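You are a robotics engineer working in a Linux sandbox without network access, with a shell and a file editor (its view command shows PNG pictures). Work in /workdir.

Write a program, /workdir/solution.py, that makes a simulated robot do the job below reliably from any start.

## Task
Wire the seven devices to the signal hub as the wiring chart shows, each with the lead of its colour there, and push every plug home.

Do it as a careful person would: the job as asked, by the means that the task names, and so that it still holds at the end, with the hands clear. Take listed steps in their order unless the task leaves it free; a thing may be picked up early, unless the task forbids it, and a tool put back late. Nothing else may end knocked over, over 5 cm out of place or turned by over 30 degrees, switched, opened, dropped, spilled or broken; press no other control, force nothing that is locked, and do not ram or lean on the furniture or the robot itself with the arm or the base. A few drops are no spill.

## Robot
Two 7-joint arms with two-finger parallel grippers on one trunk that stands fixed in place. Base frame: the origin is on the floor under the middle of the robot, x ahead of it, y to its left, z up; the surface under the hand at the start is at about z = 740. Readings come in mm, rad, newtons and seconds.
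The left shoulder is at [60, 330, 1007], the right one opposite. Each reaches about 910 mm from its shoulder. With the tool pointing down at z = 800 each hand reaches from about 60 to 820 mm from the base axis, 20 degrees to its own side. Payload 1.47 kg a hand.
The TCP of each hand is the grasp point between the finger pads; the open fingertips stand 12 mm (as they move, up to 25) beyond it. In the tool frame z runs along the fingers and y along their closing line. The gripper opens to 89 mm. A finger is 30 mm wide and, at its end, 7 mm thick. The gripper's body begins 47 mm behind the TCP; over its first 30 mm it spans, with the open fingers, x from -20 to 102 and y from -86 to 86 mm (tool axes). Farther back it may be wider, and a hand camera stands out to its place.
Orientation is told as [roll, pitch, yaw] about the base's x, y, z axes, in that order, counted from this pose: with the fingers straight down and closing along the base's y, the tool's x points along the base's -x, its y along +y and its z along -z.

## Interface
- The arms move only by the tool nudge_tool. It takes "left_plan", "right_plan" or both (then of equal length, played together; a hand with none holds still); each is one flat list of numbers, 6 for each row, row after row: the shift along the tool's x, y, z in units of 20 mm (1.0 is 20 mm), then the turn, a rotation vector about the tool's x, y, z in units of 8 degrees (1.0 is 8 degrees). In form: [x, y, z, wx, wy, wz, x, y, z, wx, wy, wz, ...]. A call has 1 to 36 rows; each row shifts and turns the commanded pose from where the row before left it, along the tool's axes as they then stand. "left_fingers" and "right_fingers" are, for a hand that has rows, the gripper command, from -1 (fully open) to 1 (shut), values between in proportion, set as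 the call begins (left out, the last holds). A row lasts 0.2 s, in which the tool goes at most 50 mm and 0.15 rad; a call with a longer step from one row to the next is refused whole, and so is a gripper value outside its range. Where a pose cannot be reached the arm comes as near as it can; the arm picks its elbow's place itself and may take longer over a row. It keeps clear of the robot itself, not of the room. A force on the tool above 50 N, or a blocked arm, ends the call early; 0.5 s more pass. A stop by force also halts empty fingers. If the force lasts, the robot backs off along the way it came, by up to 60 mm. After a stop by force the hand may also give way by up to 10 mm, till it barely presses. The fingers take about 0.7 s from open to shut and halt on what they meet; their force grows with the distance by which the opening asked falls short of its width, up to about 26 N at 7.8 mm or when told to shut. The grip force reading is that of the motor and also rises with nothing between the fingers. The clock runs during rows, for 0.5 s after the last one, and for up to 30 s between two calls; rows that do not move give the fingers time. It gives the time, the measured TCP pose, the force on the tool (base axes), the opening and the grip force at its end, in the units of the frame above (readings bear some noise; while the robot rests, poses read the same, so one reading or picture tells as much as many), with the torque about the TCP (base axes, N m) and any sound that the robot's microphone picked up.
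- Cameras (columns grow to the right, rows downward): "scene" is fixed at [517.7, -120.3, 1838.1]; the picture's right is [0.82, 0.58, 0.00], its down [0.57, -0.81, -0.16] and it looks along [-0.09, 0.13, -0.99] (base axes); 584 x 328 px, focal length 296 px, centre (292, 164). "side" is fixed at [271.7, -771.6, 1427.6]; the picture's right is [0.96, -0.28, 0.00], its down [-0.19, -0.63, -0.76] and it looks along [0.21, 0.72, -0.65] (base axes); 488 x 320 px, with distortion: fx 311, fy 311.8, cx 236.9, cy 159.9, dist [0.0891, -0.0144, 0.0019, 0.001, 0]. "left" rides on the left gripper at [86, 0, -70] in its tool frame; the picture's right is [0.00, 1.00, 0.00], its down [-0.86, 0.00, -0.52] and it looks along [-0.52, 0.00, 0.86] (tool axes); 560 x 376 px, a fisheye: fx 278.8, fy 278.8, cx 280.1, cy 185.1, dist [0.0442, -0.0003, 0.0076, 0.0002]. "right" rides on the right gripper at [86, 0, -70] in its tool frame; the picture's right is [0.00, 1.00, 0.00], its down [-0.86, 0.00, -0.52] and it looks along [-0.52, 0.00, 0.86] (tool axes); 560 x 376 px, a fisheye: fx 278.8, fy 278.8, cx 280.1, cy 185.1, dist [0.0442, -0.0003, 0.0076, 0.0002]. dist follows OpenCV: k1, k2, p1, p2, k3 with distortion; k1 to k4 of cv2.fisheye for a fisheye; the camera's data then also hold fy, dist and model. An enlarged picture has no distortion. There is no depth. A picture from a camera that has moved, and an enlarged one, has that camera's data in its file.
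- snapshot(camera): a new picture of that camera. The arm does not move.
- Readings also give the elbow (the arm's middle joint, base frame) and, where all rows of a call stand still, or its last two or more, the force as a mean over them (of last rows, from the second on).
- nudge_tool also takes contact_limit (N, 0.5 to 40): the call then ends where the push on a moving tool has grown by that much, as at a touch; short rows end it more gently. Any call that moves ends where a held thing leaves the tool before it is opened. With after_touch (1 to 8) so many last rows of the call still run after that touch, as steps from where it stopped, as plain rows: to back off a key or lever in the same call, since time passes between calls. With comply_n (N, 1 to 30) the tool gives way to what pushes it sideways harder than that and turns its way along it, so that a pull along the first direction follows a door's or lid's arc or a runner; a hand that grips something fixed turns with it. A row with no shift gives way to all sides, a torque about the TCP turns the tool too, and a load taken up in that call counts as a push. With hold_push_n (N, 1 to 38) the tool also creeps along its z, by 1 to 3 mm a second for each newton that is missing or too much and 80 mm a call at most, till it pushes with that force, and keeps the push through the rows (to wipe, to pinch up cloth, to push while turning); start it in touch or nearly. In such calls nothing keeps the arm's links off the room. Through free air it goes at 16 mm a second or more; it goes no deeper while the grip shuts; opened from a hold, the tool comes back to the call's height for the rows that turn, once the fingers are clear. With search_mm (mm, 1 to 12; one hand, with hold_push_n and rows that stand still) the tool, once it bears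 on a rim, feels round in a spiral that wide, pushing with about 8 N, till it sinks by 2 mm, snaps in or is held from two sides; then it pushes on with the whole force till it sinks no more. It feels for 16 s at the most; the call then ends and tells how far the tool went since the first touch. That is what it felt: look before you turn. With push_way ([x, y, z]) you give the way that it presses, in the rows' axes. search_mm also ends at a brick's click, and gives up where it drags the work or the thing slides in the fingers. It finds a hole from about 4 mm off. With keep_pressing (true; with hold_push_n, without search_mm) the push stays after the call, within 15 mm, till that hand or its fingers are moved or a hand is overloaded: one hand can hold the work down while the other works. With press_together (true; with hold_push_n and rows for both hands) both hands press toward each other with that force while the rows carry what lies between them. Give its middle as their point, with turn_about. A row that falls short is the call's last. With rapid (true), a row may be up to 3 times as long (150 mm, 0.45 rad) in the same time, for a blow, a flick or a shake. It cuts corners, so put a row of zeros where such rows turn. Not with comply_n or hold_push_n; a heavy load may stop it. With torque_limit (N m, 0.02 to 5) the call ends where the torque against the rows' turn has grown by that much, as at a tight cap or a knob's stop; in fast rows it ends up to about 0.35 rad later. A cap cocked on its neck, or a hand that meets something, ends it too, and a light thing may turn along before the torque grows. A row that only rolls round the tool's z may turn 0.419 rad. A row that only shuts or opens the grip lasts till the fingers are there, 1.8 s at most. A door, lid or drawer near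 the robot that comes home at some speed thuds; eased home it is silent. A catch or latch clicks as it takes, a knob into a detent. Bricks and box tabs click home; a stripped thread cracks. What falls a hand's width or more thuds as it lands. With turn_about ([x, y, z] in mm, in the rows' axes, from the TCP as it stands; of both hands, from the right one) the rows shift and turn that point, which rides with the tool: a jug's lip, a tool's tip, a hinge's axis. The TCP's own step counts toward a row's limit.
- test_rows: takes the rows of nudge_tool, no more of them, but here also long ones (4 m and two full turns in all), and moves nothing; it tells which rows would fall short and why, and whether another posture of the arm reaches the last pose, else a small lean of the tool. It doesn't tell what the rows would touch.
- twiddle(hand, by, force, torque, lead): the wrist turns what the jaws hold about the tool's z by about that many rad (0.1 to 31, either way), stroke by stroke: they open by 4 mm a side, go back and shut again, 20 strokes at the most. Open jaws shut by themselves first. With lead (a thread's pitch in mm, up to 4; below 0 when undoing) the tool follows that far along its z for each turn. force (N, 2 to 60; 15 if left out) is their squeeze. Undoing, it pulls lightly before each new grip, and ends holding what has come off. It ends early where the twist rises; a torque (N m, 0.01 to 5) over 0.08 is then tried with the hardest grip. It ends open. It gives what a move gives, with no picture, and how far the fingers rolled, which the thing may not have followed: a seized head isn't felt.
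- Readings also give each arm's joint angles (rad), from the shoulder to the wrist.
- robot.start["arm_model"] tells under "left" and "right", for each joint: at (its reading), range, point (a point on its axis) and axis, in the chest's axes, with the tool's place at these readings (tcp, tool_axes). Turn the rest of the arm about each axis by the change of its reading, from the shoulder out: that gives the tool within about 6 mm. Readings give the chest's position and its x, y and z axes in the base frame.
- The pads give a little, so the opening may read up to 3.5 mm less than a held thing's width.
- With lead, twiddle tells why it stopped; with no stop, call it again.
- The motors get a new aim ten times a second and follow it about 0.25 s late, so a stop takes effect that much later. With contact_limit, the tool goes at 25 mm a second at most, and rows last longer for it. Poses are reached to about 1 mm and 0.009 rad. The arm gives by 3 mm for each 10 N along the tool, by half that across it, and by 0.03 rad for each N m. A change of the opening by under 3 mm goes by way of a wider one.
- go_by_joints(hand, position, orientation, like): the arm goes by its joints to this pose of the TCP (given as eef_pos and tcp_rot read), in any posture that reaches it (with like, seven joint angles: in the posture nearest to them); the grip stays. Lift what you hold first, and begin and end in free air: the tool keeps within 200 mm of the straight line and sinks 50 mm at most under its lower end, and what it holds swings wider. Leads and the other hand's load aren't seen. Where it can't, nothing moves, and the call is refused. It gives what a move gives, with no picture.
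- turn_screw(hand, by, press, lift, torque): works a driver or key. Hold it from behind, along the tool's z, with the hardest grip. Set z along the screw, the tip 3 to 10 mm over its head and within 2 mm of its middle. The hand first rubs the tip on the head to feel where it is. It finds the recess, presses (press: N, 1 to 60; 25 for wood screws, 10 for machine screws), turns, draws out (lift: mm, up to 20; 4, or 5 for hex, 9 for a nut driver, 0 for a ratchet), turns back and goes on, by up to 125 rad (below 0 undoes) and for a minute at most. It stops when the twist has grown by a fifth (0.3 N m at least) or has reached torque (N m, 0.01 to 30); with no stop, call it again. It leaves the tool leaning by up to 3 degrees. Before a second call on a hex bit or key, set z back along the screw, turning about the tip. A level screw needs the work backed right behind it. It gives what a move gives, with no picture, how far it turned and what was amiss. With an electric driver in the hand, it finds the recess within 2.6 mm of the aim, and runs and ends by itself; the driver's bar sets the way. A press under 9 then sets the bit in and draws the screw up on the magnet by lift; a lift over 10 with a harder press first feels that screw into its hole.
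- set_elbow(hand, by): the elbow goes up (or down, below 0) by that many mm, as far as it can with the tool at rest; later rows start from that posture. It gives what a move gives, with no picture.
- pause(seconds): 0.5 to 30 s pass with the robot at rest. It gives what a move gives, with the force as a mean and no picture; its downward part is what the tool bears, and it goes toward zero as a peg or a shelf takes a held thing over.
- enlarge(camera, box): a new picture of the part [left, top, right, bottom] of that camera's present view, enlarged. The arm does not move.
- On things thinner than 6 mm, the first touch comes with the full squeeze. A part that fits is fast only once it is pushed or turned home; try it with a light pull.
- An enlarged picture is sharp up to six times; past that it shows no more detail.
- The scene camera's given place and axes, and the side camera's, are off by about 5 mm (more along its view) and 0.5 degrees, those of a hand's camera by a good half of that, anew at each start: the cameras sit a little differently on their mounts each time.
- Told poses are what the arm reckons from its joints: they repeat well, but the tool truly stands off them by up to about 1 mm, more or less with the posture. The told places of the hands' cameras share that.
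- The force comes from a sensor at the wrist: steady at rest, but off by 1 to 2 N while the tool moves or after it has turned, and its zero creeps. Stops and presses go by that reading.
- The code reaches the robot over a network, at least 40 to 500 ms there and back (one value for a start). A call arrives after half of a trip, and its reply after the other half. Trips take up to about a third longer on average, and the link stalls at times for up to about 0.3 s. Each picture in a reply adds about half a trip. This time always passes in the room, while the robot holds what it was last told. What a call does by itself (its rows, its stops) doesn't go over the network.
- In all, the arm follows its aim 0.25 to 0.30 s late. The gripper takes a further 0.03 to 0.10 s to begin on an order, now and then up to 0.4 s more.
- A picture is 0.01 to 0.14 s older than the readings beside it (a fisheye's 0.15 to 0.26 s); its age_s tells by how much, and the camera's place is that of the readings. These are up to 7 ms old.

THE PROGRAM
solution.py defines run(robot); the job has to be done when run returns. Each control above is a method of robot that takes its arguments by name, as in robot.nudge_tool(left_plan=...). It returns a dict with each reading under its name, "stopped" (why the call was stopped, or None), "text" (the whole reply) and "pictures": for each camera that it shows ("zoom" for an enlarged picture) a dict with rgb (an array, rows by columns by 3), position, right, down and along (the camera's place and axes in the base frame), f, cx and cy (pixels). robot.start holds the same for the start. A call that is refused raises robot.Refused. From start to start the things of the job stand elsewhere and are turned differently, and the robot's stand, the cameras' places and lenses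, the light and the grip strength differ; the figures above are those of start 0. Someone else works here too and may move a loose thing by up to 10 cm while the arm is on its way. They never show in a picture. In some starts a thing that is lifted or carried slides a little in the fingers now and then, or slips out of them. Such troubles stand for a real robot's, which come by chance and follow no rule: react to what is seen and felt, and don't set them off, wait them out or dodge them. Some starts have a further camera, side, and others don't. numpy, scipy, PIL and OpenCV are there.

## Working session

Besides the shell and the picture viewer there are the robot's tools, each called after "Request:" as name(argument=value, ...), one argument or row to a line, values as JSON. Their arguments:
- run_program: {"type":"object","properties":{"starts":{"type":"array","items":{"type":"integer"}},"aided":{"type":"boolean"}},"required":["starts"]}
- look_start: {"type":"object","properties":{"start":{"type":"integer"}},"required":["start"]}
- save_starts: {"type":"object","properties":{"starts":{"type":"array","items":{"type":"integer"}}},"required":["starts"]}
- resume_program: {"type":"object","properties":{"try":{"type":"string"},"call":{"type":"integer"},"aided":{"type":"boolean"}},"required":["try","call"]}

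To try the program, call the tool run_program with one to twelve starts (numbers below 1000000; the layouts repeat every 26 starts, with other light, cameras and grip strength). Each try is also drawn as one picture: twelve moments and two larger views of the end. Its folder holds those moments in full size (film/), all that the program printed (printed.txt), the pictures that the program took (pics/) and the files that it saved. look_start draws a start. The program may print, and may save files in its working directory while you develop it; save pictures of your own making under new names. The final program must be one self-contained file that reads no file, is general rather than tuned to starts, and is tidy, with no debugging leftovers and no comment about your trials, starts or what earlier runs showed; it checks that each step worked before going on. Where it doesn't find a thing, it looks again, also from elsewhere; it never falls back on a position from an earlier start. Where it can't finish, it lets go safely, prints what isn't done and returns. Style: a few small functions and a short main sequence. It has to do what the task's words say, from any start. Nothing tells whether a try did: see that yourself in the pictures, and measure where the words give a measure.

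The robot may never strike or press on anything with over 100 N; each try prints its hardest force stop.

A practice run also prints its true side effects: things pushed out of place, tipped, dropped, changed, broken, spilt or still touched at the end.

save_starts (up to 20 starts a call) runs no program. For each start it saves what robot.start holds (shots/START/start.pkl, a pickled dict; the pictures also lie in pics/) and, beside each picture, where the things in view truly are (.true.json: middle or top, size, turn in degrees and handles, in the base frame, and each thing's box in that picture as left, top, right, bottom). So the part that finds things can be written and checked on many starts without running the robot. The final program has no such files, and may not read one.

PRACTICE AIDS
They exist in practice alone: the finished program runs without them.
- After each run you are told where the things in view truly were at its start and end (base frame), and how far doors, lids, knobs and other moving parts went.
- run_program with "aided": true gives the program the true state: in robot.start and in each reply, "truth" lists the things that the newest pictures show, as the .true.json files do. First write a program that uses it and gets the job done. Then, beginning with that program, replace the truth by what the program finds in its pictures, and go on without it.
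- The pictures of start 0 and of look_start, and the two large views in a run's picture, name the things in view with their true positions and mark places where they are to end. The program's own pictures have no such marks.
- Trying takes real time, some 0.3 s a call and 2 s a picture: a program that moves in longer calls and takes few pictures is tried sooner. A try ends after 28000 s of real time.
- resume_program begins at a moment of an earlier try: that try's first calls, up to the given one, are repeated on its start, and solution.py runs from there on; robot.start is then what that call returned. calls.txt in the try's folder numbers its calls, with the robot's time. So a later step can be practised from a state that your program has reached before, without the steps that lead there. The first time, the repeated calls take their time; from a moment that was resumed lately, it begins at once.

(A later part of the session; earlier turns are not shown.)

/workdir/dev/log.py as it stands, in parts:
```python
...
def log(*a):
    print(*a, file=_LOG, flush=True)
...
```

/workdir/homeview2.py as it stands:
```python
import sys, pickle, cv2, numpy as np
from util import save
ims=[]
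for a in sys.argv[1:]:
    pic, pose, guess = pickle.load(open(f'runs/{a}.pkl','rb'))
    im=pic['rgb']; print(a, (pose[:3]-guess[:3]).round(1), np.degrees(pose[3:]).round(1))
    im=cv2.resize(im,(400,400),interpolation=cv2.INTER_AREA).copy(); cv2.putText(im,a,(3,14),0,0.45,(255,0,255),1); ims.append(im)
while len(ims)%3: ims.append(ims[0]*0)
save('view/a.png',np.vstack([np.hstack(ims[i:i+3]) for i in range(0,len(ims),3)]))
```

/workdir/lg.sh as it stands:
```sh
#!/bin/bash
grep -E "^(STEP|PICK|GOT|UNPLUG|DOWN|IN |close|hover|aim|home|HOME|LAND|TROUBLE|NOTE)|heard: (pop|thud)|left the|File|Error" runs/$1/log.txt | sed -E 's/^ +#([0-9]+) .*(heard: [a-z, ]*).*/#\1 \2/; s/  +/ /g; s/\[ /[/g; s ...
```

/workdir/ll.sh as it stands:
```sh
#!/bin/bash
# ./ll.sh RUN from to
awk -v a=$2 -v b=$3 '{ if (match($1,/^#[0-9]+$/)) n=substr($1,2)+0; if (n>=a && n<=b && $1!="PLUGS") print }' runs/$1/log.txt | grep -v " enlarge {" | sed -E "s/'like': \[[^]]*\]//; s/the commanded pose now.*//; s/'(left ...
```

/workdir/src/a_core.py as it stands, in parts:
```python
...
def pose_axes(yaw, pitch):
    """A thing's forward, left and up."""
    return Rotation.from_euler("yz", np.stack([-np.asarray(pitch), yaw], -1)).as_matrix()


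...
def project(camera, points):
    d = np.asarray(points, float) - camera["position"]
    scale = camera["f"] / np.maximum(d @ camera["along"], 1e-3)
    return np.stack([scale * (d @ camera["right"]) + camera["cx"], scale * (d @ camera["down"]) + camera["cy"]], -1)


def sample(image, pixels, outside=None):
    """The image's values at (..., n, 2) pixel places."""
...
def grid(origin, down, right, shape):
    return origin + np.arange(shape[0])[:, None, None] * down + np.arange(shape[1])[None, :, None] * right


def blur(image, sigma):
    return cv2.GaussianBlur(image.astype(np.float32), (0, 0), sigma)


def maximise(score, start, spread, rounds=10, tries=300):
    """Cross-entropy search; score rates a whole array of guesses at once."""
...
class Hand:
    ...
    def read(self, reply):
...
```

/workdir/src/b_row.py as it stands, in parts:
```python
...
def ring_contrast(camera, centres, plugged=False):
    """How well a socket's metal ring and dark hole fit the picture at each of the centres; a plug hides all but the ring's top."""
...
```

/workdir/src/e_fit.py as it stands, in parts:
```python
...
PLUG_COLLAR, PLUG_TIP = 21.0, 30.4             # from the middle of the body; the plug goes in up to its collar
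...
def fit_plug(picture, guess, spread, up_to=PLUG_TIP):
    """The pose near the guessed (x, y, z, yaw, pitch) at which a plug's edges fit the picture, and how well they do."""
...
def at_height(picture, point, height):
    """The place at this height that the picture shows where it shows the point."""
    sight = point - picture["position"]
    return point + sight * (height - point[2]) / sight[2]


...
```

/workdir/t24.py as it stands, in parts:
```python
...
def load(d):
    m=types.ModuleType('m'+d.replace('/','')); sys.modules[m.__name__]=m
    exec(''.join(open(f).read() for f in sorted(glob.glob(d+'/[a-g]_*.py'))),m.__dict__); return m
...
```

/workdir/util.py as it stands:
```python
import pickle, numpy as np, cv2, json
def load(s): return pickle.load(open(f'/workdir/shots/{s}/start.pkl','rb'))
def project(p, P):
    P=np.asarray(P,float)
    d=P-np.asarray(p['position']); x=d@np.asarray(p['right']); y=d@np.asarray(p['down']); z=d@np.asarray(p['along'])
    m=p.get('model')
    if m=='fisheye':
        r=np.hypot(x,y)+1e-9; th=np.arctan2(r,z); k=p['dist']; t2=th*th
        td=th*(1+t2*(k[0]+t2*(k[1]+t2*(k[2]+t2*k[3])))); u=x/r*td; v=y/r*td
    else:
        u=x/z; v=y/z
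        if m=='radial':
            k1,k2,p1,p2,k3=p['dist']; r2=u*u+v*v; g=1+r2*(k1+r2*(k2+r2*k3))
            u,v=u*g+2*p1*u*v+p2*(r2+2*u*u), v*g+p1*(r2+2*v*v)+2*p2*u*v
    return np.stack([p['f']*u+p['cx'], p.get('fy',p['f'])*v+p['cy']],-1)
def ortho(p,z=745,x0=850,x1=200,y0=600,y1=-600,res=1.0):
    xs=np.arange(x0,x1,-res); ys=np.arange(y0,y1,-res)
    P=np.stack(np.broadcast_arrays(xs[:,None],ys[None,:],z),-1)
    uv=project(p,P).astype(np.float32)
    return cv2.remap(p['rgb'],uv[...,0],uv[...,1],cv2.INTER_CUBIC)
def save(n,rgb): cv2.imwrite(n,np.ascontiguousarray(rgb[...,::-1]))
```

View /workdir/view/b.png

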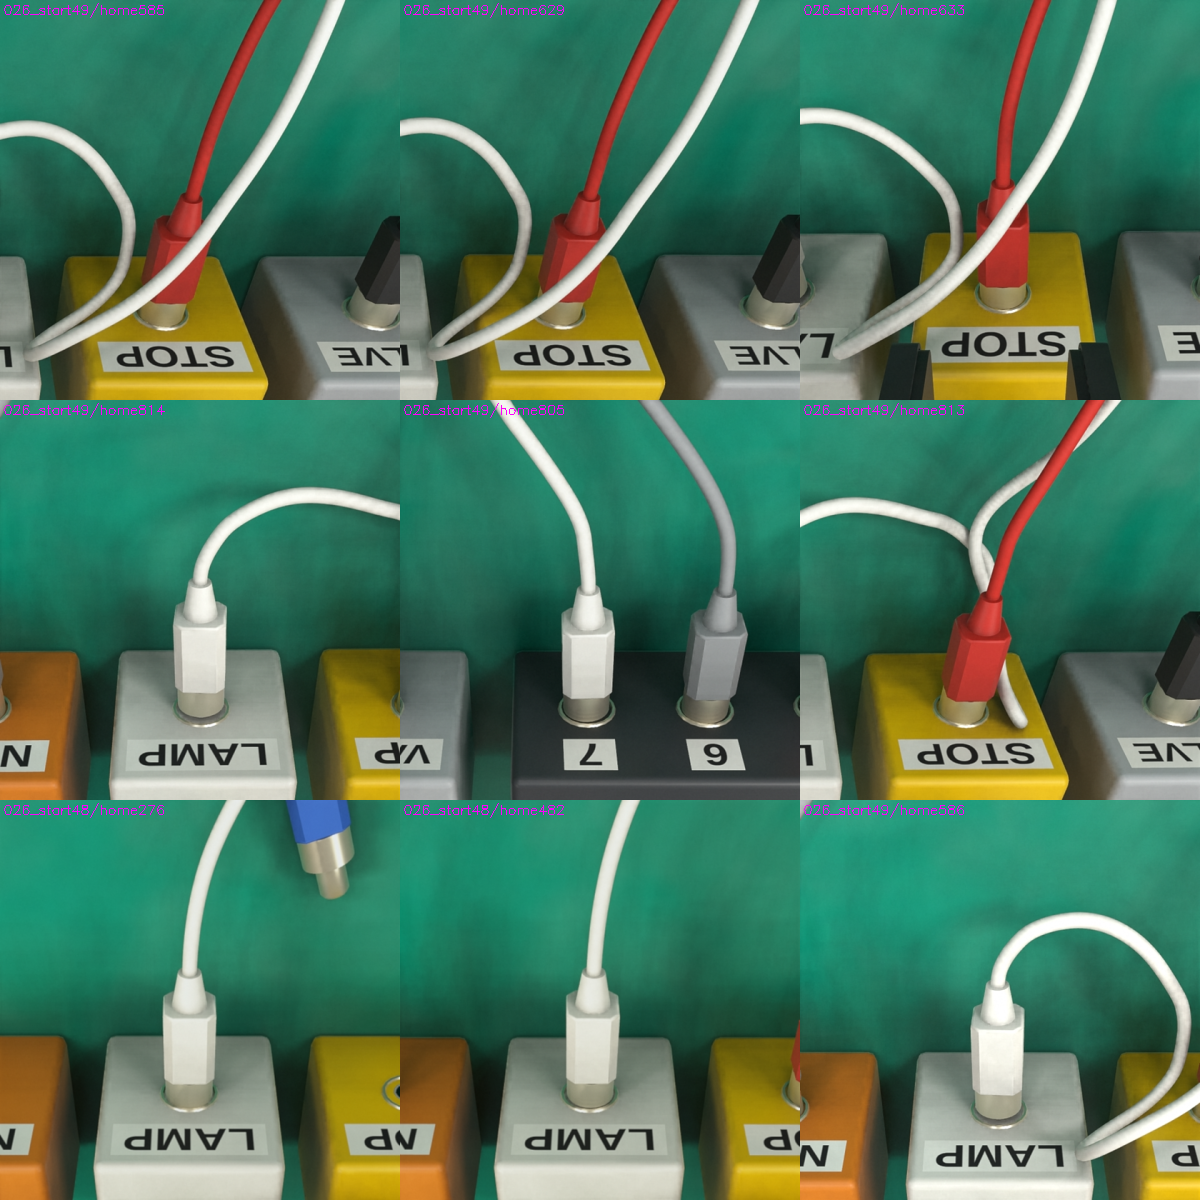

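View /workdir/view/a.png

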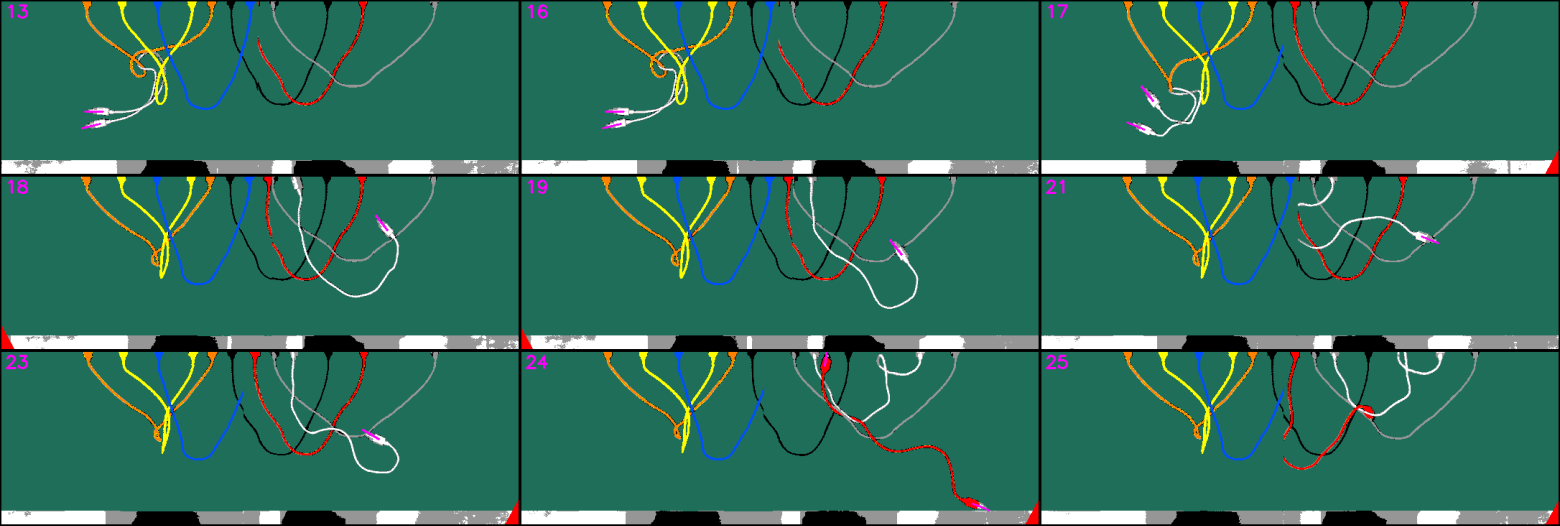

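```bash
cd /workdir && ./ll.sh 026_start49 555 570 330 | sed -E 's/J\[[^]]*\]//'; grep -E "#56[6-9] " runs/026_start49/log.txt | grep -oE "heard.*"; cat > t26.py <<'E'
import sys, pickle, glob, re, numpy as np
exec(''.join(open(f).read() for f in sorted(glob.glob('/workdir/src/[a-e]_*.py'))))
from multiprocessing import Pool
def locate(picture, centre, label):
    points = grid(centre + 29 * Z + 23 * Y, -0.25 * Z, -0.25 * Y, (52, 184))[1::3, 1::3].reshape(-1, 3) - centre
    pattern = blur(label, 1.5)[1::3, 1::3].ravel(); pattern = (pattern - pattern.mean()) / pattern.std()
    image = blur(picture["rgb"].mean(2), 1.5)
    def likeness(centres):
        seen = sample(image, project(picture, centres[:, None] + points))
        return (seen * pattern).mean(1) / (seen.std(1) + 1e-6)
    return maximise(likeness, centre, [0.01, 2, 2])
def one(f):
    run=f.split('/')[1]
    pic, pose, guess = pickle.load(open(f,'rb'))
    centre=guess[:3]+PLUG_COLLAR*X
    so,_=pickle.load(open(glob.glob(f'runs/{run}/state18.pkl')[0],'rb')); labels=pickle.load(open(glob.glob(f'runs/{run}/labels*.pkl')[0],'rb'))[0]
    k=int(np.argmin([np.linalg.norm(np.array(c)-centre) for c,_,_ in so]))
    ring,_=maximise(lambda c: ring_contrast(pic,c,plugged=True),centre,[0.01,2.5,2.5],tries=600)
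    lab,like=locate(pic,centre,labels[k])
    if run<'026': p,fit=fit_plug(pic,guess,[3,1.5,0.5,0.02,0.035],PLUG_COLLAR)
    else:
        p=pose; n=re.findall(r'\d+',f)[-1]; fit=float(re.search(rf'#{n} enlarge.*\n\w+ \w+ \S+ (\S+)',open(f'runs/{run}/log.txt').read())[1])
    col=p[:3]+pose_axes(*p[3:])@(PLUG_COLLAR*X)
    return f,k,so[k][1],pic['position'][2],fit,like,centre[0]-at_height(pic,col,ring[2])[0]+0.9,centre[0]-at_height(pic,col,lab[2])[0],centre[0]-at_height(pic,col,centre[2])[0],np.degrees(p[4])
if __name__=='__main__':
    fs=[f for a in sys.argv[1:] for f in sorted(glob.glob(f'runs/{a}/home*.pkl'))]
    R=Pool(2).map(one,fs); pickle.dump(R,open('t26.pkl','wb'))
E
time python3 t26.py '023_*' '024_*' '026_*'; cat > t27.py <<'E'
import pickle,numpy as np
np.set_printoptions(suppress=True,precision=2,linewidth=200)
R=[r for r in pickle.load(open('t26.pkl','rb')) if r[4]>0.32]
for k in range(14):
    a=np.array([r[5:9] for r in R if r[1]==k and r[3]>960]); print(k,len(a),'like',a[:,0].min().round(2),'median ring/label/abs',np.median(a[:,1:],0),'mad',1.48*np.median(abs(a[:,1:]-np.median(a[:,1:],0)),0))
m=np.median([r[7] for r in R]); print(m)
for r in R:
    if abs(r[7]-m)>0.75 or r[6]>0.7: print(r[0][5:-4],r[1],r[2],np.array(r[3:]))
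E
python3 t27.py
```

```text
   #555 t1024 l rows36 {} at [399.7, 449.7, 1100.5] [0.004, 0.0, 0.0] F[0.2, 0.5, 1.5] op25.6   
   #555 t1024 r rows36 {} at [479.9, -344.9, 848.1] [-0.004, -0.169, 1.307] F[-1.2, -0.8, 1.2] op25.9   
   #556 t1026 l rows3 {} at [399.7, 449.6, 1100.5] [0.004, 0.0, 0.0] F[0.4, 0.3, 1.5] op25.6   
   #556 t1026 r rows3 {} at [480.1, -346.2, 842.3] [-0.005, -0.171, 1.175] F[-1.1, -0.8, 1.2] op25.9   
hover [ 485. -329.] 67 0 0.56 1.1
   #558 t1028 r rows3 {} at [482.2, -334.0, 795.1] [0.0, -0.171, 1.163] F[-0.9, -0.6, 0.7] op25.9   
   #559 t1030 r rows9 {'contact_limit': 4} at [482.7, -333.4, 769.5] [-0.002, -0.164, 1.163] F[-0.1, 0.1, 0.3] op25.9   
   #560 t1032 r rows2 {f: 1.0} at [482.6, -333.3, 769.6] [-0.002, -0.164, 1.163] F[0.1, 0.0, 0.2] op15.4   
GOT 15.4 -293
   #561 t1040 r rows36 {} at [483.4, -333.0, 892.7] [0.001, -0.166, -0.414] F[2.0, 1.4, -1.5] op15.4   
   #562 t1041 r rows3 {} at [483.4, -333.0, 899.0] [0.005, -0.171, 0.0] F[3.8, 3.7, -3.0] op15.4   
   #563 t1042 r rows5 {} at [583.5, -367.5, 895.6] [-0.004, -0.166, 0.0] F[1.0, 1.3, -1.8] op15.4   
   #564 t1045 r rows7 {} at [613.8, -366.8, 791.1] [-0.004, -0.166, 0.0] F[1.2, 0.9, -1.0] op15.4   
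aim [ 0.5 -0.2 -0.9] [-0.5 -8.3] 0.31
   #566 t1047 r rows4 {} at [631.2, -366.0, 798.5] [0.002, -0.314, 0.0] F[1.1, 0.3, -1.3] op15.4   
   #567 t1049 r rows12 {'contact_limit': 3} at [641.3, -366.3, 793.0] [0.002, -0.309, 0.0] F[0.1, 0.6, -3.8] op15.4  stopped in row 9 (right hand): the force on the tool changed by as much as was asked; 
   #568 t1052 r rows10 {'contact_limit': 19.0} at [650.3, -366.1, 793.8] [-0.005, -0.298, -0.004] F[-0.8, -0.2, -1.3] op15.4  stopped in row 9 (right hand): the force on the tool changed by as much as was asked; 
   #569 t1053 r rows2 {f: 0.42} at [650.0, -366.0, 794.4] [-0.007, -0.316, -0.003] F[-0.4, 0.0, 0.2] op25.3   
   #570 t1054 r rows4 {} at [634.6, -366.7, 883.4] [-0.01, -0.314, -0.004] F[-1.2, -0.5, -3.4] op25.3   
IN -367.0
STEP 24 call 570
heard: snap']multiprocessing.pool.RemoteTraceback: 
"""
Traceback (most recent call last):
  File "/workdir/t26.py", line 16, in one
    so,_=pickle.load(open(glob.glob(f'runs/{run}/state18.pkl')[0],'rb')); labels=pickle.load(open(glob.glob(f'runs/{run}/labels*.pkl')[0],'rb'))[0]
                          ~~~~~~~~~~~~~~~~~~~~~~~~~~~~~~~~~~~~^^^
IndexError: list index out of range
"""

The above exception was the direct cause of the following exception:

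Traceback (most recent call last):
  File "/workdir/t26.py", line 27, in <module>
    R=Pool(2).map(one,fs); pickle.dump(R,open('t26.pkl','wb'))
IndexError: list index out of range

real	1m12.384s
user	2m0.280s
sys	0m20.520s
Traceback (most recent call last):
  File "/workdir/t27.py", line 3, in <module>
    R=[r for r in pickle.load(open('t26.pkl','rb')) if r[4]>0.32]
                              ~~~~^^^^^^^^^^^^^^^^
FileNotFoundError: [Errno 2] No such file or directory: 't26.pkl'
```

```bash
cd /workdir && sed -i "s#glob.glob(f'runs/{run}/state18.pkl')#glob.glob(f'runs/{run}/state*.pkl')#" t26.py && time python3 t26.py '023_*' '024_*' '026_*'; python3 t27.py; python3 homeview2.py 026_start49/aim565 026_start49/aim404 026_start49/hover557
```

```text
0 33 like 0.98 median ring/label/abs [-0.02 -1.01 -0.27] mad [0.27 0.24 0.9 ]
1 31 like 0.98 median ring/label/abs [ 0.31 -0.38  0.08] mad [0.2  0.29 0.53]
2 30 like 0.98 median ring/label/abs [ 0.17 -1.08 -0.55] mad [0.13 0.12 0.23]
3 32 like 0.99 median ring/label/abs [ 0.   -1.2  -0.42] mad [0.18 0.2  0.7 ]
4 34 like 0.99 median ring/label/abs [-0.1  -1.15 -0.48] mad [0.13 0.21 0.65]
5 32 like 0.99 median ring/label/abs [-0.07 -1.24 -0.67] mad [0.13 0.11 0.56]
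6 30 like 0.99 median ring/label/abs [ 0.13 -1.19 -0.66] mad [0.07 0.17 0.51]
7 60 like 0.96 median ring/label/abs [ 0.26 -1.08 -0.29] mad [0.17 0.19 0.92]
8 28 like 0.98 median ring/label/abs [ 0.15 -1.17 -0.74] mad [0.16 0.19 0.86]
9 32 like 0.98 median ring/label/abs [-0.11 -1.22 -0.44] mad [0.12 0.16 0.36]
10 25 like 0.96 median ring/label/abs [-0.01 -1.06 -0.77] mad [0.23 0.24 0.88]
11 27 like 0.98 median ring/label/abs [ 0.14 -0.53  0.16] mad [0.28 0.25 0.48]
12 29 like 0.97 median ring/label/abs [-0.27 -0.47  0.34] mad [0.34 0.3  0.65]
13 27 like 0.97 median ring/label/abs [-0.08 -0.75 -0.16] mad [0.22 0.14 0.9 ]
-1.0488874562242927
023_start36/home314 11 red [983.27   0.55   0.99   0.22  -0.29   0.43   0.81]
023_start36/home372 11 red [981.77   0.55   0.99   0.34  -0.23   0.44   0.63]
023_start37/home474 13 grey [980.42   0.55   0.98   1.11   0.46   0.62   0.51]
023_start38/home416 11 red [981.89   0.55   0.99   0.34  -0.08   1.24   1.18]
023_start41/home485 1 yellow [980.86   0.55   0.99   0.47  -0.07   1.18   0.94]
023_start41/home499 13 grey [981.71   0.55   0.99  -0.01   0.44   1.67   0.24]
024_start43/home480 7 red [979.1    0.58   1.     2.8    0.91   1.9    4.08]
024_start43/home489 7 red [979.6    0.59   1.     2.57   0.84   1.37   3.78]
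024_start43/home494 7 red [919.09   0.51   0.99   2.66   1.25   3.31   3.86]
024_start43/home505 7 red [979.3    0.59   1.     1.38  -0.15   1.17   3.98]
024_start43/home514 7 red [979.2    0.58   1.     1.39  -0.3    0.46   3.82]
024_start44/home337 1 yellow [982.96   0.55   0.99   0.28  -0.16   0.44   0.56]
026_start45/home407 11 red [978.59   0.57   0.99   0.25  -0.21  -0.08   0.52]
026_start46/home373 1 yellow [980.01   0.55   0.99   0.49  -0.29   0.92   1.23]
026_start47/home356 1 yellow [982.2    0.54   0.99   0.31  -0.26   0.69   0.42]
026_start47/home369 12 white [980.86   0.51   0.98  -0.26  -0.2    0.62   0.72]
026_start48/home263 1 yellow [980.08   0.56   0.99   0.42  -0.19   0.81   0.77]
026_start48/home443 1 yellow [980.68   0.56   0.99   0.36  -0.29   1.02   1.  ]
026_start48/home453 6 blue [980.48   0.54   1.     0.98  -0.33   0.92   4.48]
026_start48/home459 6 blue [918.61   0.52   0.99   0.98  -0.42  -0.04   4.26]
026_start48/home479 6 blue [979.88   0.55   1.     0.71  -0.55   0.73   3.87]
026_start49/home478 0 orange [986.83   0.6    0.99   3.46   1.99   2.21   1.15]
026_start49/home487 4 orange [987.14   0.57   1.     1.98   0.57   0.82   0.05]
026_start49/home532 0 orange [986.63   0.6    0.99   3.51   1.91   2.04   1.16]
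026_start49/home533 1 yellow [986.53   0.54   0.99   0.35  -0.29  -0.1    0.73]
026_start49/home541 4 orange [987.14   0.56   1.     1.95   0.52   0.67   0.03]
026_start49/home572 0 orange [987.03   0.6    0.99   3.53   2.07   2.15   1.06]
026_start49/home573 1 yellow [986.93   0.55   0.99   0.5   -0.18  -0.04   0.53]
026_start49/home577 9 white [982.32   0.52   1.     1.05  -0.01   0.07   0.86]
026_start49/home581 4 orange [987.14   0.57   1.     1.98   0.6    0.69  -0.15]
026_start49/home586 12 white [980.43   0.53   0.98  -0.03   1.12   0.83   1.68]
026_start49/home589 0 orange [926.23   0.53   0.74   3.6    2.1    2.46   0.5 ]
026_start49/home598 4 orange [926.04   0.53   0.99   1.83   0.52   1.44   0.07]
026_start49/home607 9 white [920.3    0.48   0.99   1.33  -0.07   0.47   0.49]
026_start49/home630 12 white [980.92   0.52   0.98  -0.1    1.24   0.99   1.94]
026_start49/home633 11 red [921.11   0.39   0.82   0.08  -0.29  -0.52   0.95]
026_start49/home648 1 yellow [986.93   0.56   0.99   0.48  -0.11   0.02   0.4 ]
026_start49/home652 9 white [979.82   0.53   1.     1.11  -0.06  -0.25   3.09]
026_start49/home661 12 white [980.02   0.52   0.99  -0.04   1.28   0.98   1.89]
026_start49/home695 7 red [919.61   0.52   0.99   1.01  -0.56  -0.25   1.27]
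026_start49/home714 1 yellow [986.83   0.55   0.99   0.45  -0.2    0.29   0.59]
026_start49/home718 9 white [979.92   0.53   1.     0.91  -0.37  -0.35   0.93]
026_start49/home727 12 white [979.72   0.52   0.99   0.01   1.34   1.06   1.97]
026_start49/home737 7 red [920.71   0.52   0.99   0.84  -0.76  -0.62   1.65]
026_start49/home756 1 yellow [986.53   0.54   0.99   0.67   0.07   0.31   0.03]
026_start49/home760 9 white [979.83   0.52   1.     0.86  -0.37  -0.37   0.98]
026_start49/home769 12 white [980.22   0.52   0.99  -0.03   1.36   1.15   1.89]
026_start49/home801 1 yellow [987.64   0.55   0.99   0.48  -0.18   0.06   0.62]
026_start49/home805 9 white [980.33   0.53   1.     0.96  -0.33  -0.4    1.39]
026_start49/home814 12 white [979.72   0.52   0.99  -0.12   1.25   0.78   2.37]
026_start51/home407 12 white [976.31   0.52   0.99  -0.06  -0.21   0.66   0.59]
026_start49/aim565 [ 0.5 -0.2 -0.9] [-0.5 -8.3]
026_start49/aim404 [ 0.8  0.  -2.5] [0.4 0.4]
026_start49/hover557 [-0.2 -4.2 -0.4] [66.8 -0.2]
real	2m35.214s
user	4m30.952s
sys	0m26.761s
```

View /workdir/view/a.png

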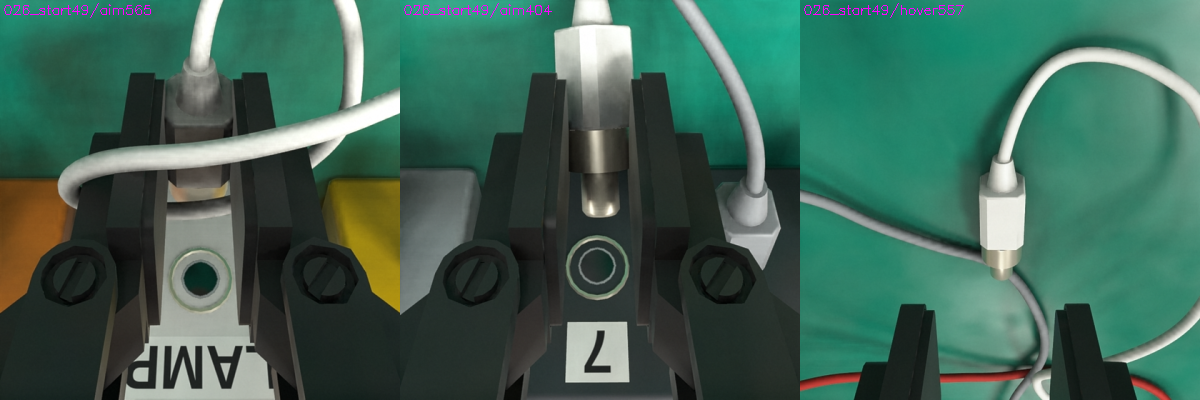

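```bash
cd /workdir && ./ll.sh 026_start49 338 340 200 | grep " r rows"; ./ll.sh 026_start49 349 350 200| grep " r rows"; for s in 45 46 48 51; do grep -B5 "TROUBLE the fingers" runs/026_start$s/log.txt | grep -E "enlarge|rows" | sed -E "s/J\[[^]]*\]//; s/'(left|right)_fingers'/f/g" | cut -c1-170; done; python3 - <<'E'
import glob,re,collections,numpy as np
A=collections.defaultdict(list)
for f in sorted(glob.glob('runs/01[89]*/log.txt')+glob.glob('runs/02[346]*/log.txt')):
    lead=None; L=open(f).read().split('\n')
    for i,l in enumerate(L):
        if l.startswith('PICK'): lead=[w for w in l.split() if w in 'red orange yellow blue black grey white'.split()][0]
        if l.startswith('UNPLUG'): lead=l.split()[2]
        if l.startswith('aim'):
            nxt=next(m for m in L[i+1:] if m.startswith(('aim','IN ','TROUBLE')))
            s=float(l.split()[-1]); A[lead].append(s)
            if s<0.5 or not nxt.startswith('IN'): print(f[5:16],lead,l,'->',nxt[:50])
        m=re.match(r'GOT \S+ (-?\d+)',l)
        if m and abs(int(m[1]))>130: print('   turn',f[5:16],l,[m[:28] for m in L[i+1:i+22] if m.startswith(('LAND','IN ','TROUBLE','DOWN'))][:2])
for k,v in A.items(): print(k,len(v),np.percentile(v,[0,5,50]))
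E
```

```text
   #338 t623 r rows16 {} at [415.5, 201.6, 855.4] [0.002, -0.159, 1.513] F[0.6, 2.1, -1.9] op25.9 J[0.09, 1.53, 1.74, 1.5, -1.55, 1.58, -3.06]  ['right hand out of reach, approached as far as the arm 
   #339 t628 r rows16 {} at [400.4, -449.8, 1098.7] [0.002, -0.001, 0.002] F[-0.2, 0.3, -0.2] op25.9 J[-1.42, 1.45, 2.45, 1.91, -1.04, 2.32, -2.39]  
   #349 t639 r rows15 {} at [443.0, 189.8, 859.3] [-0.005, -0.161, 1.459] F[0.9, 2.0, -1.5] op25.9 J[0.06, 1.51, 1.73, 1.47, -1.54, 1.57, -3.06]  ['right hand out of reach, approached as far as the ar
   #350 t643 r rows16 {} at [399.1, -449.4, 1100.1] [0.0, 0.005, 0.0] F[-0.2, 0.3, -0.2] op25.9 J[-1.43, 1.43, 2.44, 1.9, -1.03, 2.31, -2.39]  
   #95 t167 r rows8 {} at [504.4, -208.5, 841.6] [0.002, -0.169, 0.004] F[-0.1, 0.4, 0.2] op25.9   
   #96 enlarge {'camera': 'right', 'box': [186, 81, 371, 265]} 
   #97 t170 r rows3 {} at [514.8, -208.8, 794.9] [-0.004, -0.185, 0.051] F[-0.1, 0.0, 0.0] op25.9   
   #98 t172 r rows9 {'contact_limit': 4} at [515.1, -209.2, 782.7] [0.0, -0.192, 0.059] F[-0.1, -0.1, 0.4] op25.9  stopped in row 7 (right hand): the force on the tool ch
   #251 t474 r rows16 {} at [500.0, -348.3, 842.2] [0.003, -0.171, -1.832] F[-0.4, 1.6, 0.8] op25.9   
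   #252 enlarge {'camera': 'right', 'box': [187, 79, 371, 263]} 
   #253 t477 r rows3 {} at [494.5, -359.9, 795.7] [-0.002, -0.176, -1.879] F[-0.5, 2.0, 0.9] op25.9   
   #254 t479 r rows9 {'contact_limit': 4} at [495.3, -360.9, 781.1] [0.0, -0.176, -1.879] F[-0.5, -0.1, 0.4] op25.9  stopped in row 7 (right hand): the force on the tool 
   #227 t500 r rows9 {} at [362.0, -238.9, 841.9] [0.002, -0.173, 0.133] F[0.1, -0.2, 0.1] op25.9   
   #228 enlarge {'camera': 'right', 'box': [187, 80, 371, 264]} 
   #229 t504 r rows3 {} at [369.8, -239.0, 796.9] [-0.005, -0.274, 0.096] F[0.0, -0.1, 0.5] op25.9   
   #230 t506 r rows9 {'contact_limit': 4} at [370.2, -239.0, 781.5] [-0.003, -0.274, 0.094] F[-0.4, 0.0, 0.8] op25.9  stopped in row 7 (right hand): the force on the tool
   #50 t100 r rows9 {} at [487.4, -184.9, 842.1] [0.0, -0.173, -0.391] F[-0.2, -0.3, 0.0] op26.0   
   #51 enlarge {'camera': 'right', 'box': [188, 79, 373, 264]} 
   #52 t103 r rows3 {} at [501.7, -191.9, 794.7] [0.0, -0.173, -0.347] F[-0.1, -0.2, 0.2] op26.0   
   #53 t105 r rows9 {'contact_limit': 4} at [502.2, -190.6, 782.0] [0.0, -0.173, -0.349] F[-0.3, -0.6, 1.2] op26.0  stopped in row 7 (right hand): the force on the tool c
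018_start29 grey aim [0.4 0.5 0.1] [-1.1  1.2] 0.52 -> aim [ 0.1  1.4 -1. ] [ 1.3 -1.9] 0.52
018_start29 grey aim [ 0.1  1.4 -1. ] [ 1.3 -1.9] 0.52 -> TROUBLE the grey plug does not go in
018_start31 grey aim [ 1.2  0.1 -1.1] [ -0.7 -16.5] 0.57 -> aim [-0.1  0.   0.5] [-0.6  0.3] 0.6
018_start31 grey aim [-0.1  0.   0.5] [-0.6  0.3] 0.6 -> TROUBLE the grey plug does not go in
018_start32 grey aim [ 0.   0.7 -0.6] [-0.8 -0.3] 0.54 -> aim [-1.3  0.8 -0. ] [ 0.3 -0. ] 0.59
018_start32 grey aim [-1.3  0.8 -0. ] [ 0.3 -0. ] 0.59 -> TROUBLE the grey plug does not go in
018_start33 white aim [-0.1 -0.3 -0.9] [ -1.2 -21.8] 0.61 -> aim [-0.2 -0.2 -0.4] [-0.1  1.1] 0.6
018_start33 white aim [-0.2 -0.2 -0.4] [-0.1  1.1] 0.6 -> TROUBLE the white plug does not go in
018_start33 white aim [-1.7 -0.   0.6] [ -1.7 -17.9] 0.52 -> aim [-0.5 -0.5  2.1] [ -0.7 -10.2] 0.51
018_start33 white aim [-0.5 -0.5  2.1] [ -0.7 -10.2] 0.51 -> TROUBLE the white plug does not go in
018_start33 white aim [ 1.1 -0.2  0.1] [ -1.5 -19. ] 0.51 -> aim [ 1.9 -0.5  2.6] [-0.7 -8.7] 0.51
018_start33 white aim [ 1.9 -0.5  2.6] [-0.7 -8.7] 0.51 -> TROUBLE the white plug does not go in
018_start33 white aim [-1.2 -0.   0.2] [ -1.9 -16.2] 0.51 -> aim [ 1.9 -0.4  2. ] [-0.5 -9.5] 0.52
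018_start33 white aim [ 1.9 -0.4  2. ] [-0.5 -9.5] 0.52 -> TROUBLE the white plug does not go in
018_start33 white aim [ 2.5 -0.4  1.8] [ -1.1 -25.2] 0.46 -> aim [ 0.  -0.3  2.9] [-0.7 -0.3] 0.53
018_start33 white aim [ 0.  -0.3  2.9] [-0.7 -0.3] 0.53 -> TROUBLE the white plug does not go in
018_start33 white aim [-4.7 -0.1  0.1] [ -1.4 -13.5] 0.53 -> aim [ 3.2 -0.4  3. ] [ -1.7 -14.3] 0.49
018_start33 white aim [ 3.2 -0.4  3. ] [ -1.7 -14.3] 0.49 -> TROUBLE the white plug does not go in
018_start33 white aim [-1.2 -0.2  1.4] [ -1.5 -20. ] 0.52 -> aim [-2.4  0.  -0.8] [-0.6  3.9] 0.55
018_start33 white aim [-2.4  0.  -0.8] [-0.6  3.9] 0.55 -> TROUBLE the white plug does not go in
019_start35 grey aim [ 2.   0.6 -1.6] [0.3 0.6] 0.47 -> IN -120.0
   turn 019_start35 GOT 15.2 -273 ['LAND [427.  50.]', 'IN -47.0']
   turn 019_start35 GOT 15.6 -273 ['IN -226.0']
   turn 023_start36 GOT 17.7 -242 ['LAND [ 462. -250.]', 'IN -21.0']
023_start37 white aim [ 3.   0.9 -2.1] [0.3 0.5] 0.46 -> IN -216.0
   turn 023_start37 GOT 15.0 135 ['LAND [511. 190.]', 'IN 105.0']
023_start38 white aim [ 1.3 -0.3 -3.3] [-0.3  0.1] 0.48 -> IN -418.0
   turn 023_start38 GOT 17.9 -275 ['LAND [ 465. -370.]', 'TROUBLE the right hand has n']
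023_start38 grey aim [-3.4 -0.7 -4.9] [-2.7 -2.2] 0.5 -> TROUBLE the right hand has no proper hold
   turn 023_start38 GOT 15.6 148 ['LAND [ 465. -140.]', 'IN -57.0']
   turn 023_start38 GOT 15.2 -242 ['IN -277.0']
   turn 023_start39 GOT 15.1 -266 ['LAND [ 463. -231.]', 'IN -22.0']
   turn 023_start41 GOT 15.2 -313 ['TROUBLE the right hand did n', 'TROUBLE the right hand did n']
   turn 023_start41 GOT 2.9 -150 ['LAND [423. -19.]', 'DOWN [ 358. -189.] from z 99']
   turn 023_start41 GOT 17.9 -271 ['LAND [ 363. -239.]']
023_start41 red aim [-5.9  0.6  2.7] [-0.5 -4.3] 0.53 -> aim [-5.9  0.4  2.4] [-0.1 -5.3] 0.53
023_start41 red aim [-5.9  0.4  2.4] [-0.1 -5.3] 0.53 -> TROUBLE the red plug does not go in
   turn 024_start42 GOT 14.7 -279 ['LAND [ 365. -229.]', 'IN -20.0']
024_start43 black aim [ 3.2 -0.3 -5. ] [0.4 0.4] 0.51 -> aim [ 3.3 -0.6 -4.6] [0.1 0.1] 0.52
024_start43 black aim [ 3.3 -0.6 -4.6] [0.1 0.1] 0.52 -> TROUBLE the black plug does not go in
   turn 026_start48 GOT 15.1 -241 ['IN -226.0']
026_start48 blue aim [-1.   0.9 -3.9] [ -1.1 -16.4] 0.32 -> aim [ 2.4  0.7 -5. ] [-1.3 -5.1] 0.55
026_start49 white aim [ 0.8  0.  -2.5] [0.4 0.4] 0.34 -> TROUBLE the right hand has no proper hold
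   turn 026_start49 GOT 15.4 -293 ['IN -367.0']
026_start49 white aim [ 0.5 -0.2 -0.9] [-0.5 -8.3] 0.31 -> IN -367.0
026_start49 red aim [ 2.1 -0.3 -2.7] [ 0.1 -0.5] 0.56 -> aim [ 2.2  0.  -3. ] [ 0.2 -2.2] 0.6
026_start51 white aim [-3.7  0.6  7.2] [0. 1.] 0.45 -> IN -365.0
grey 63 [0.47  0.522 0.61 ]
black 63 [0.5  0.52 0.61]
orange 50 [0.59   0.6045 0.64  ]
blue 49 [0.32 0.57 0.63]
red 58 [0.53   0.5685 0.63  ]
yellow 50 [0.61 0.62 0.65]
white 67 [0.31 0.46 0.56]
```

```bash
cd /workdir && python3 homeview2.py 026_start45/hover96 026_start46/hover252 026_start48/hover228 026_start51/hover51 $(ls runs/026_start48/aim*.pkl | sed 's/runs.//; s/.pkl//' | sort -t m -k2 -n | tail -4 | head -2) $(ls runs/026_start51/aim*.pkl | sed 's/runs.//; s/.pkl//' | sort -t m -k2 -n | tail -1); grep -B1 "^aim.* 0.32\|^aim.* 0.45" runs/026_start48/log.txt runs/026_start51/log.txt | cut -c1-120; ./lg.sh 026_start46 | sed -n 10,14p; ./lg.sh 026_start48 | sed -n 13,18p
```

```text
026_start45/hover96 [-5.6 -0.  -0.4] [3.2 1. ]
026_start46/hover252 [ 0.3  4.6 -0.4] [-107.7    0.4]
026_start48/hover228 [-6.  -1.6  0.1] [5.6 6.1]
026_start51/hover51 [-3.5  2.  -0.5] [-20.1   0.4]
026_start48/aim383 [ 4.2  0.2 -3.4] [-0.2  1. ]
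026_start48/aim407 [-4.5  0.2 -5.9] [-2.3 -0. ]
026_start51/aim386 [-3.7  0.6  7.2] [0. 1.]
runs/026_start48/log.txt-   #428 enlarge {'camera': 'left', 'box': [196, 184, 365, 353]} 
runs/026_start48/log.txt:aim [-1.   0.9 -3.9] [ -1.1 -16.4] 0.32
--
runs/026_start51/log.txt-   #386 enlarge {'camera': 'right', 'box': [196, 184, 365, 353]} 
runs/026_start51/log.txt:aim [-3.7  0.6  7.2] [0. 1.] 0.45
 9#222|PICK l blue [556 122] 0|hover [553 123] 4 9 0.65 0.4|GOT 15.1 |aim [1.5 0.1 -2.7] [0 1.8] 0.63|IN 187.0
 10#243|PICK r red [495 -367] -105|hover [493 -365] -108 0 0.69 0.5|TROUBLE the fingers find no room
 11#259|PICK l white [571 363] 0|hover [568 362] -2 1 0.67 0.4|GOT 15.1 |LAND [462 -140]|DOWN [457 -140] from z 1000
 12#280|PICK r white [465 -141] -7|hover [463 -139] -4 0 0.67 0.2|GOT 15.1 |LAND [462 -290]|aim [2 0.9 -2.5] [0 -0] 0.57|IN -109.0
 13#304|PICK r white [495 -276] 0|hover [489 -274] 1 6 0.6 0.8|GOT 15.1 |aim [3.9 0.6 -2.6] [-0.8 -2.1] 0.5|IN -317.0
 12#322|PICK r grey [418 -370] -60|hover [414 -371] -62 -4 0.55 1.5|GOT 14.8 |aim [0.8 0 -1] [-0.1 -0.5] 0.64|IN -436.0
 13#343|PICK l black [468 35] -38|hover [468 36] -36 1 0.69 0.0|GOT 15.1 |LAND [363 -89]|aim [3.5 0.9 -3] [-0.4 0.2] 0.63|IN -6.0
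 14#367|PICK r black [288 -40] 112|hover [288 -39] 110 1 0.67 0.0|GOT 15.1 -241|aim [4.2 0.2 -3.4] [-0.2 1] 0.57|IN -226.0
 15#388|PICK r blue [504 -331] 22|hover [501 -334] 19 1 0.61 0.9|GOT 15.1 |LAND [363 41]|aim [-4.5 0.2 -5.9] [-2.3 -0] 0.53|IN -45.0
 16#412|PICK l blue [405 81] 7|hover [407 83] 12 9 0.61 0.6|GOT 17.3 |aim [-1 0.9 -3.9] [-1.1 -16.4] 0.32|aim [2.4 0.7 -5] [-1.3 -5.1] 0.55|IN 137.0
 17#440|HOME blue -45.0 0.54 1.0|NOTE press r blue -45.0|HOME blue -45.0 0.52 1.0
```

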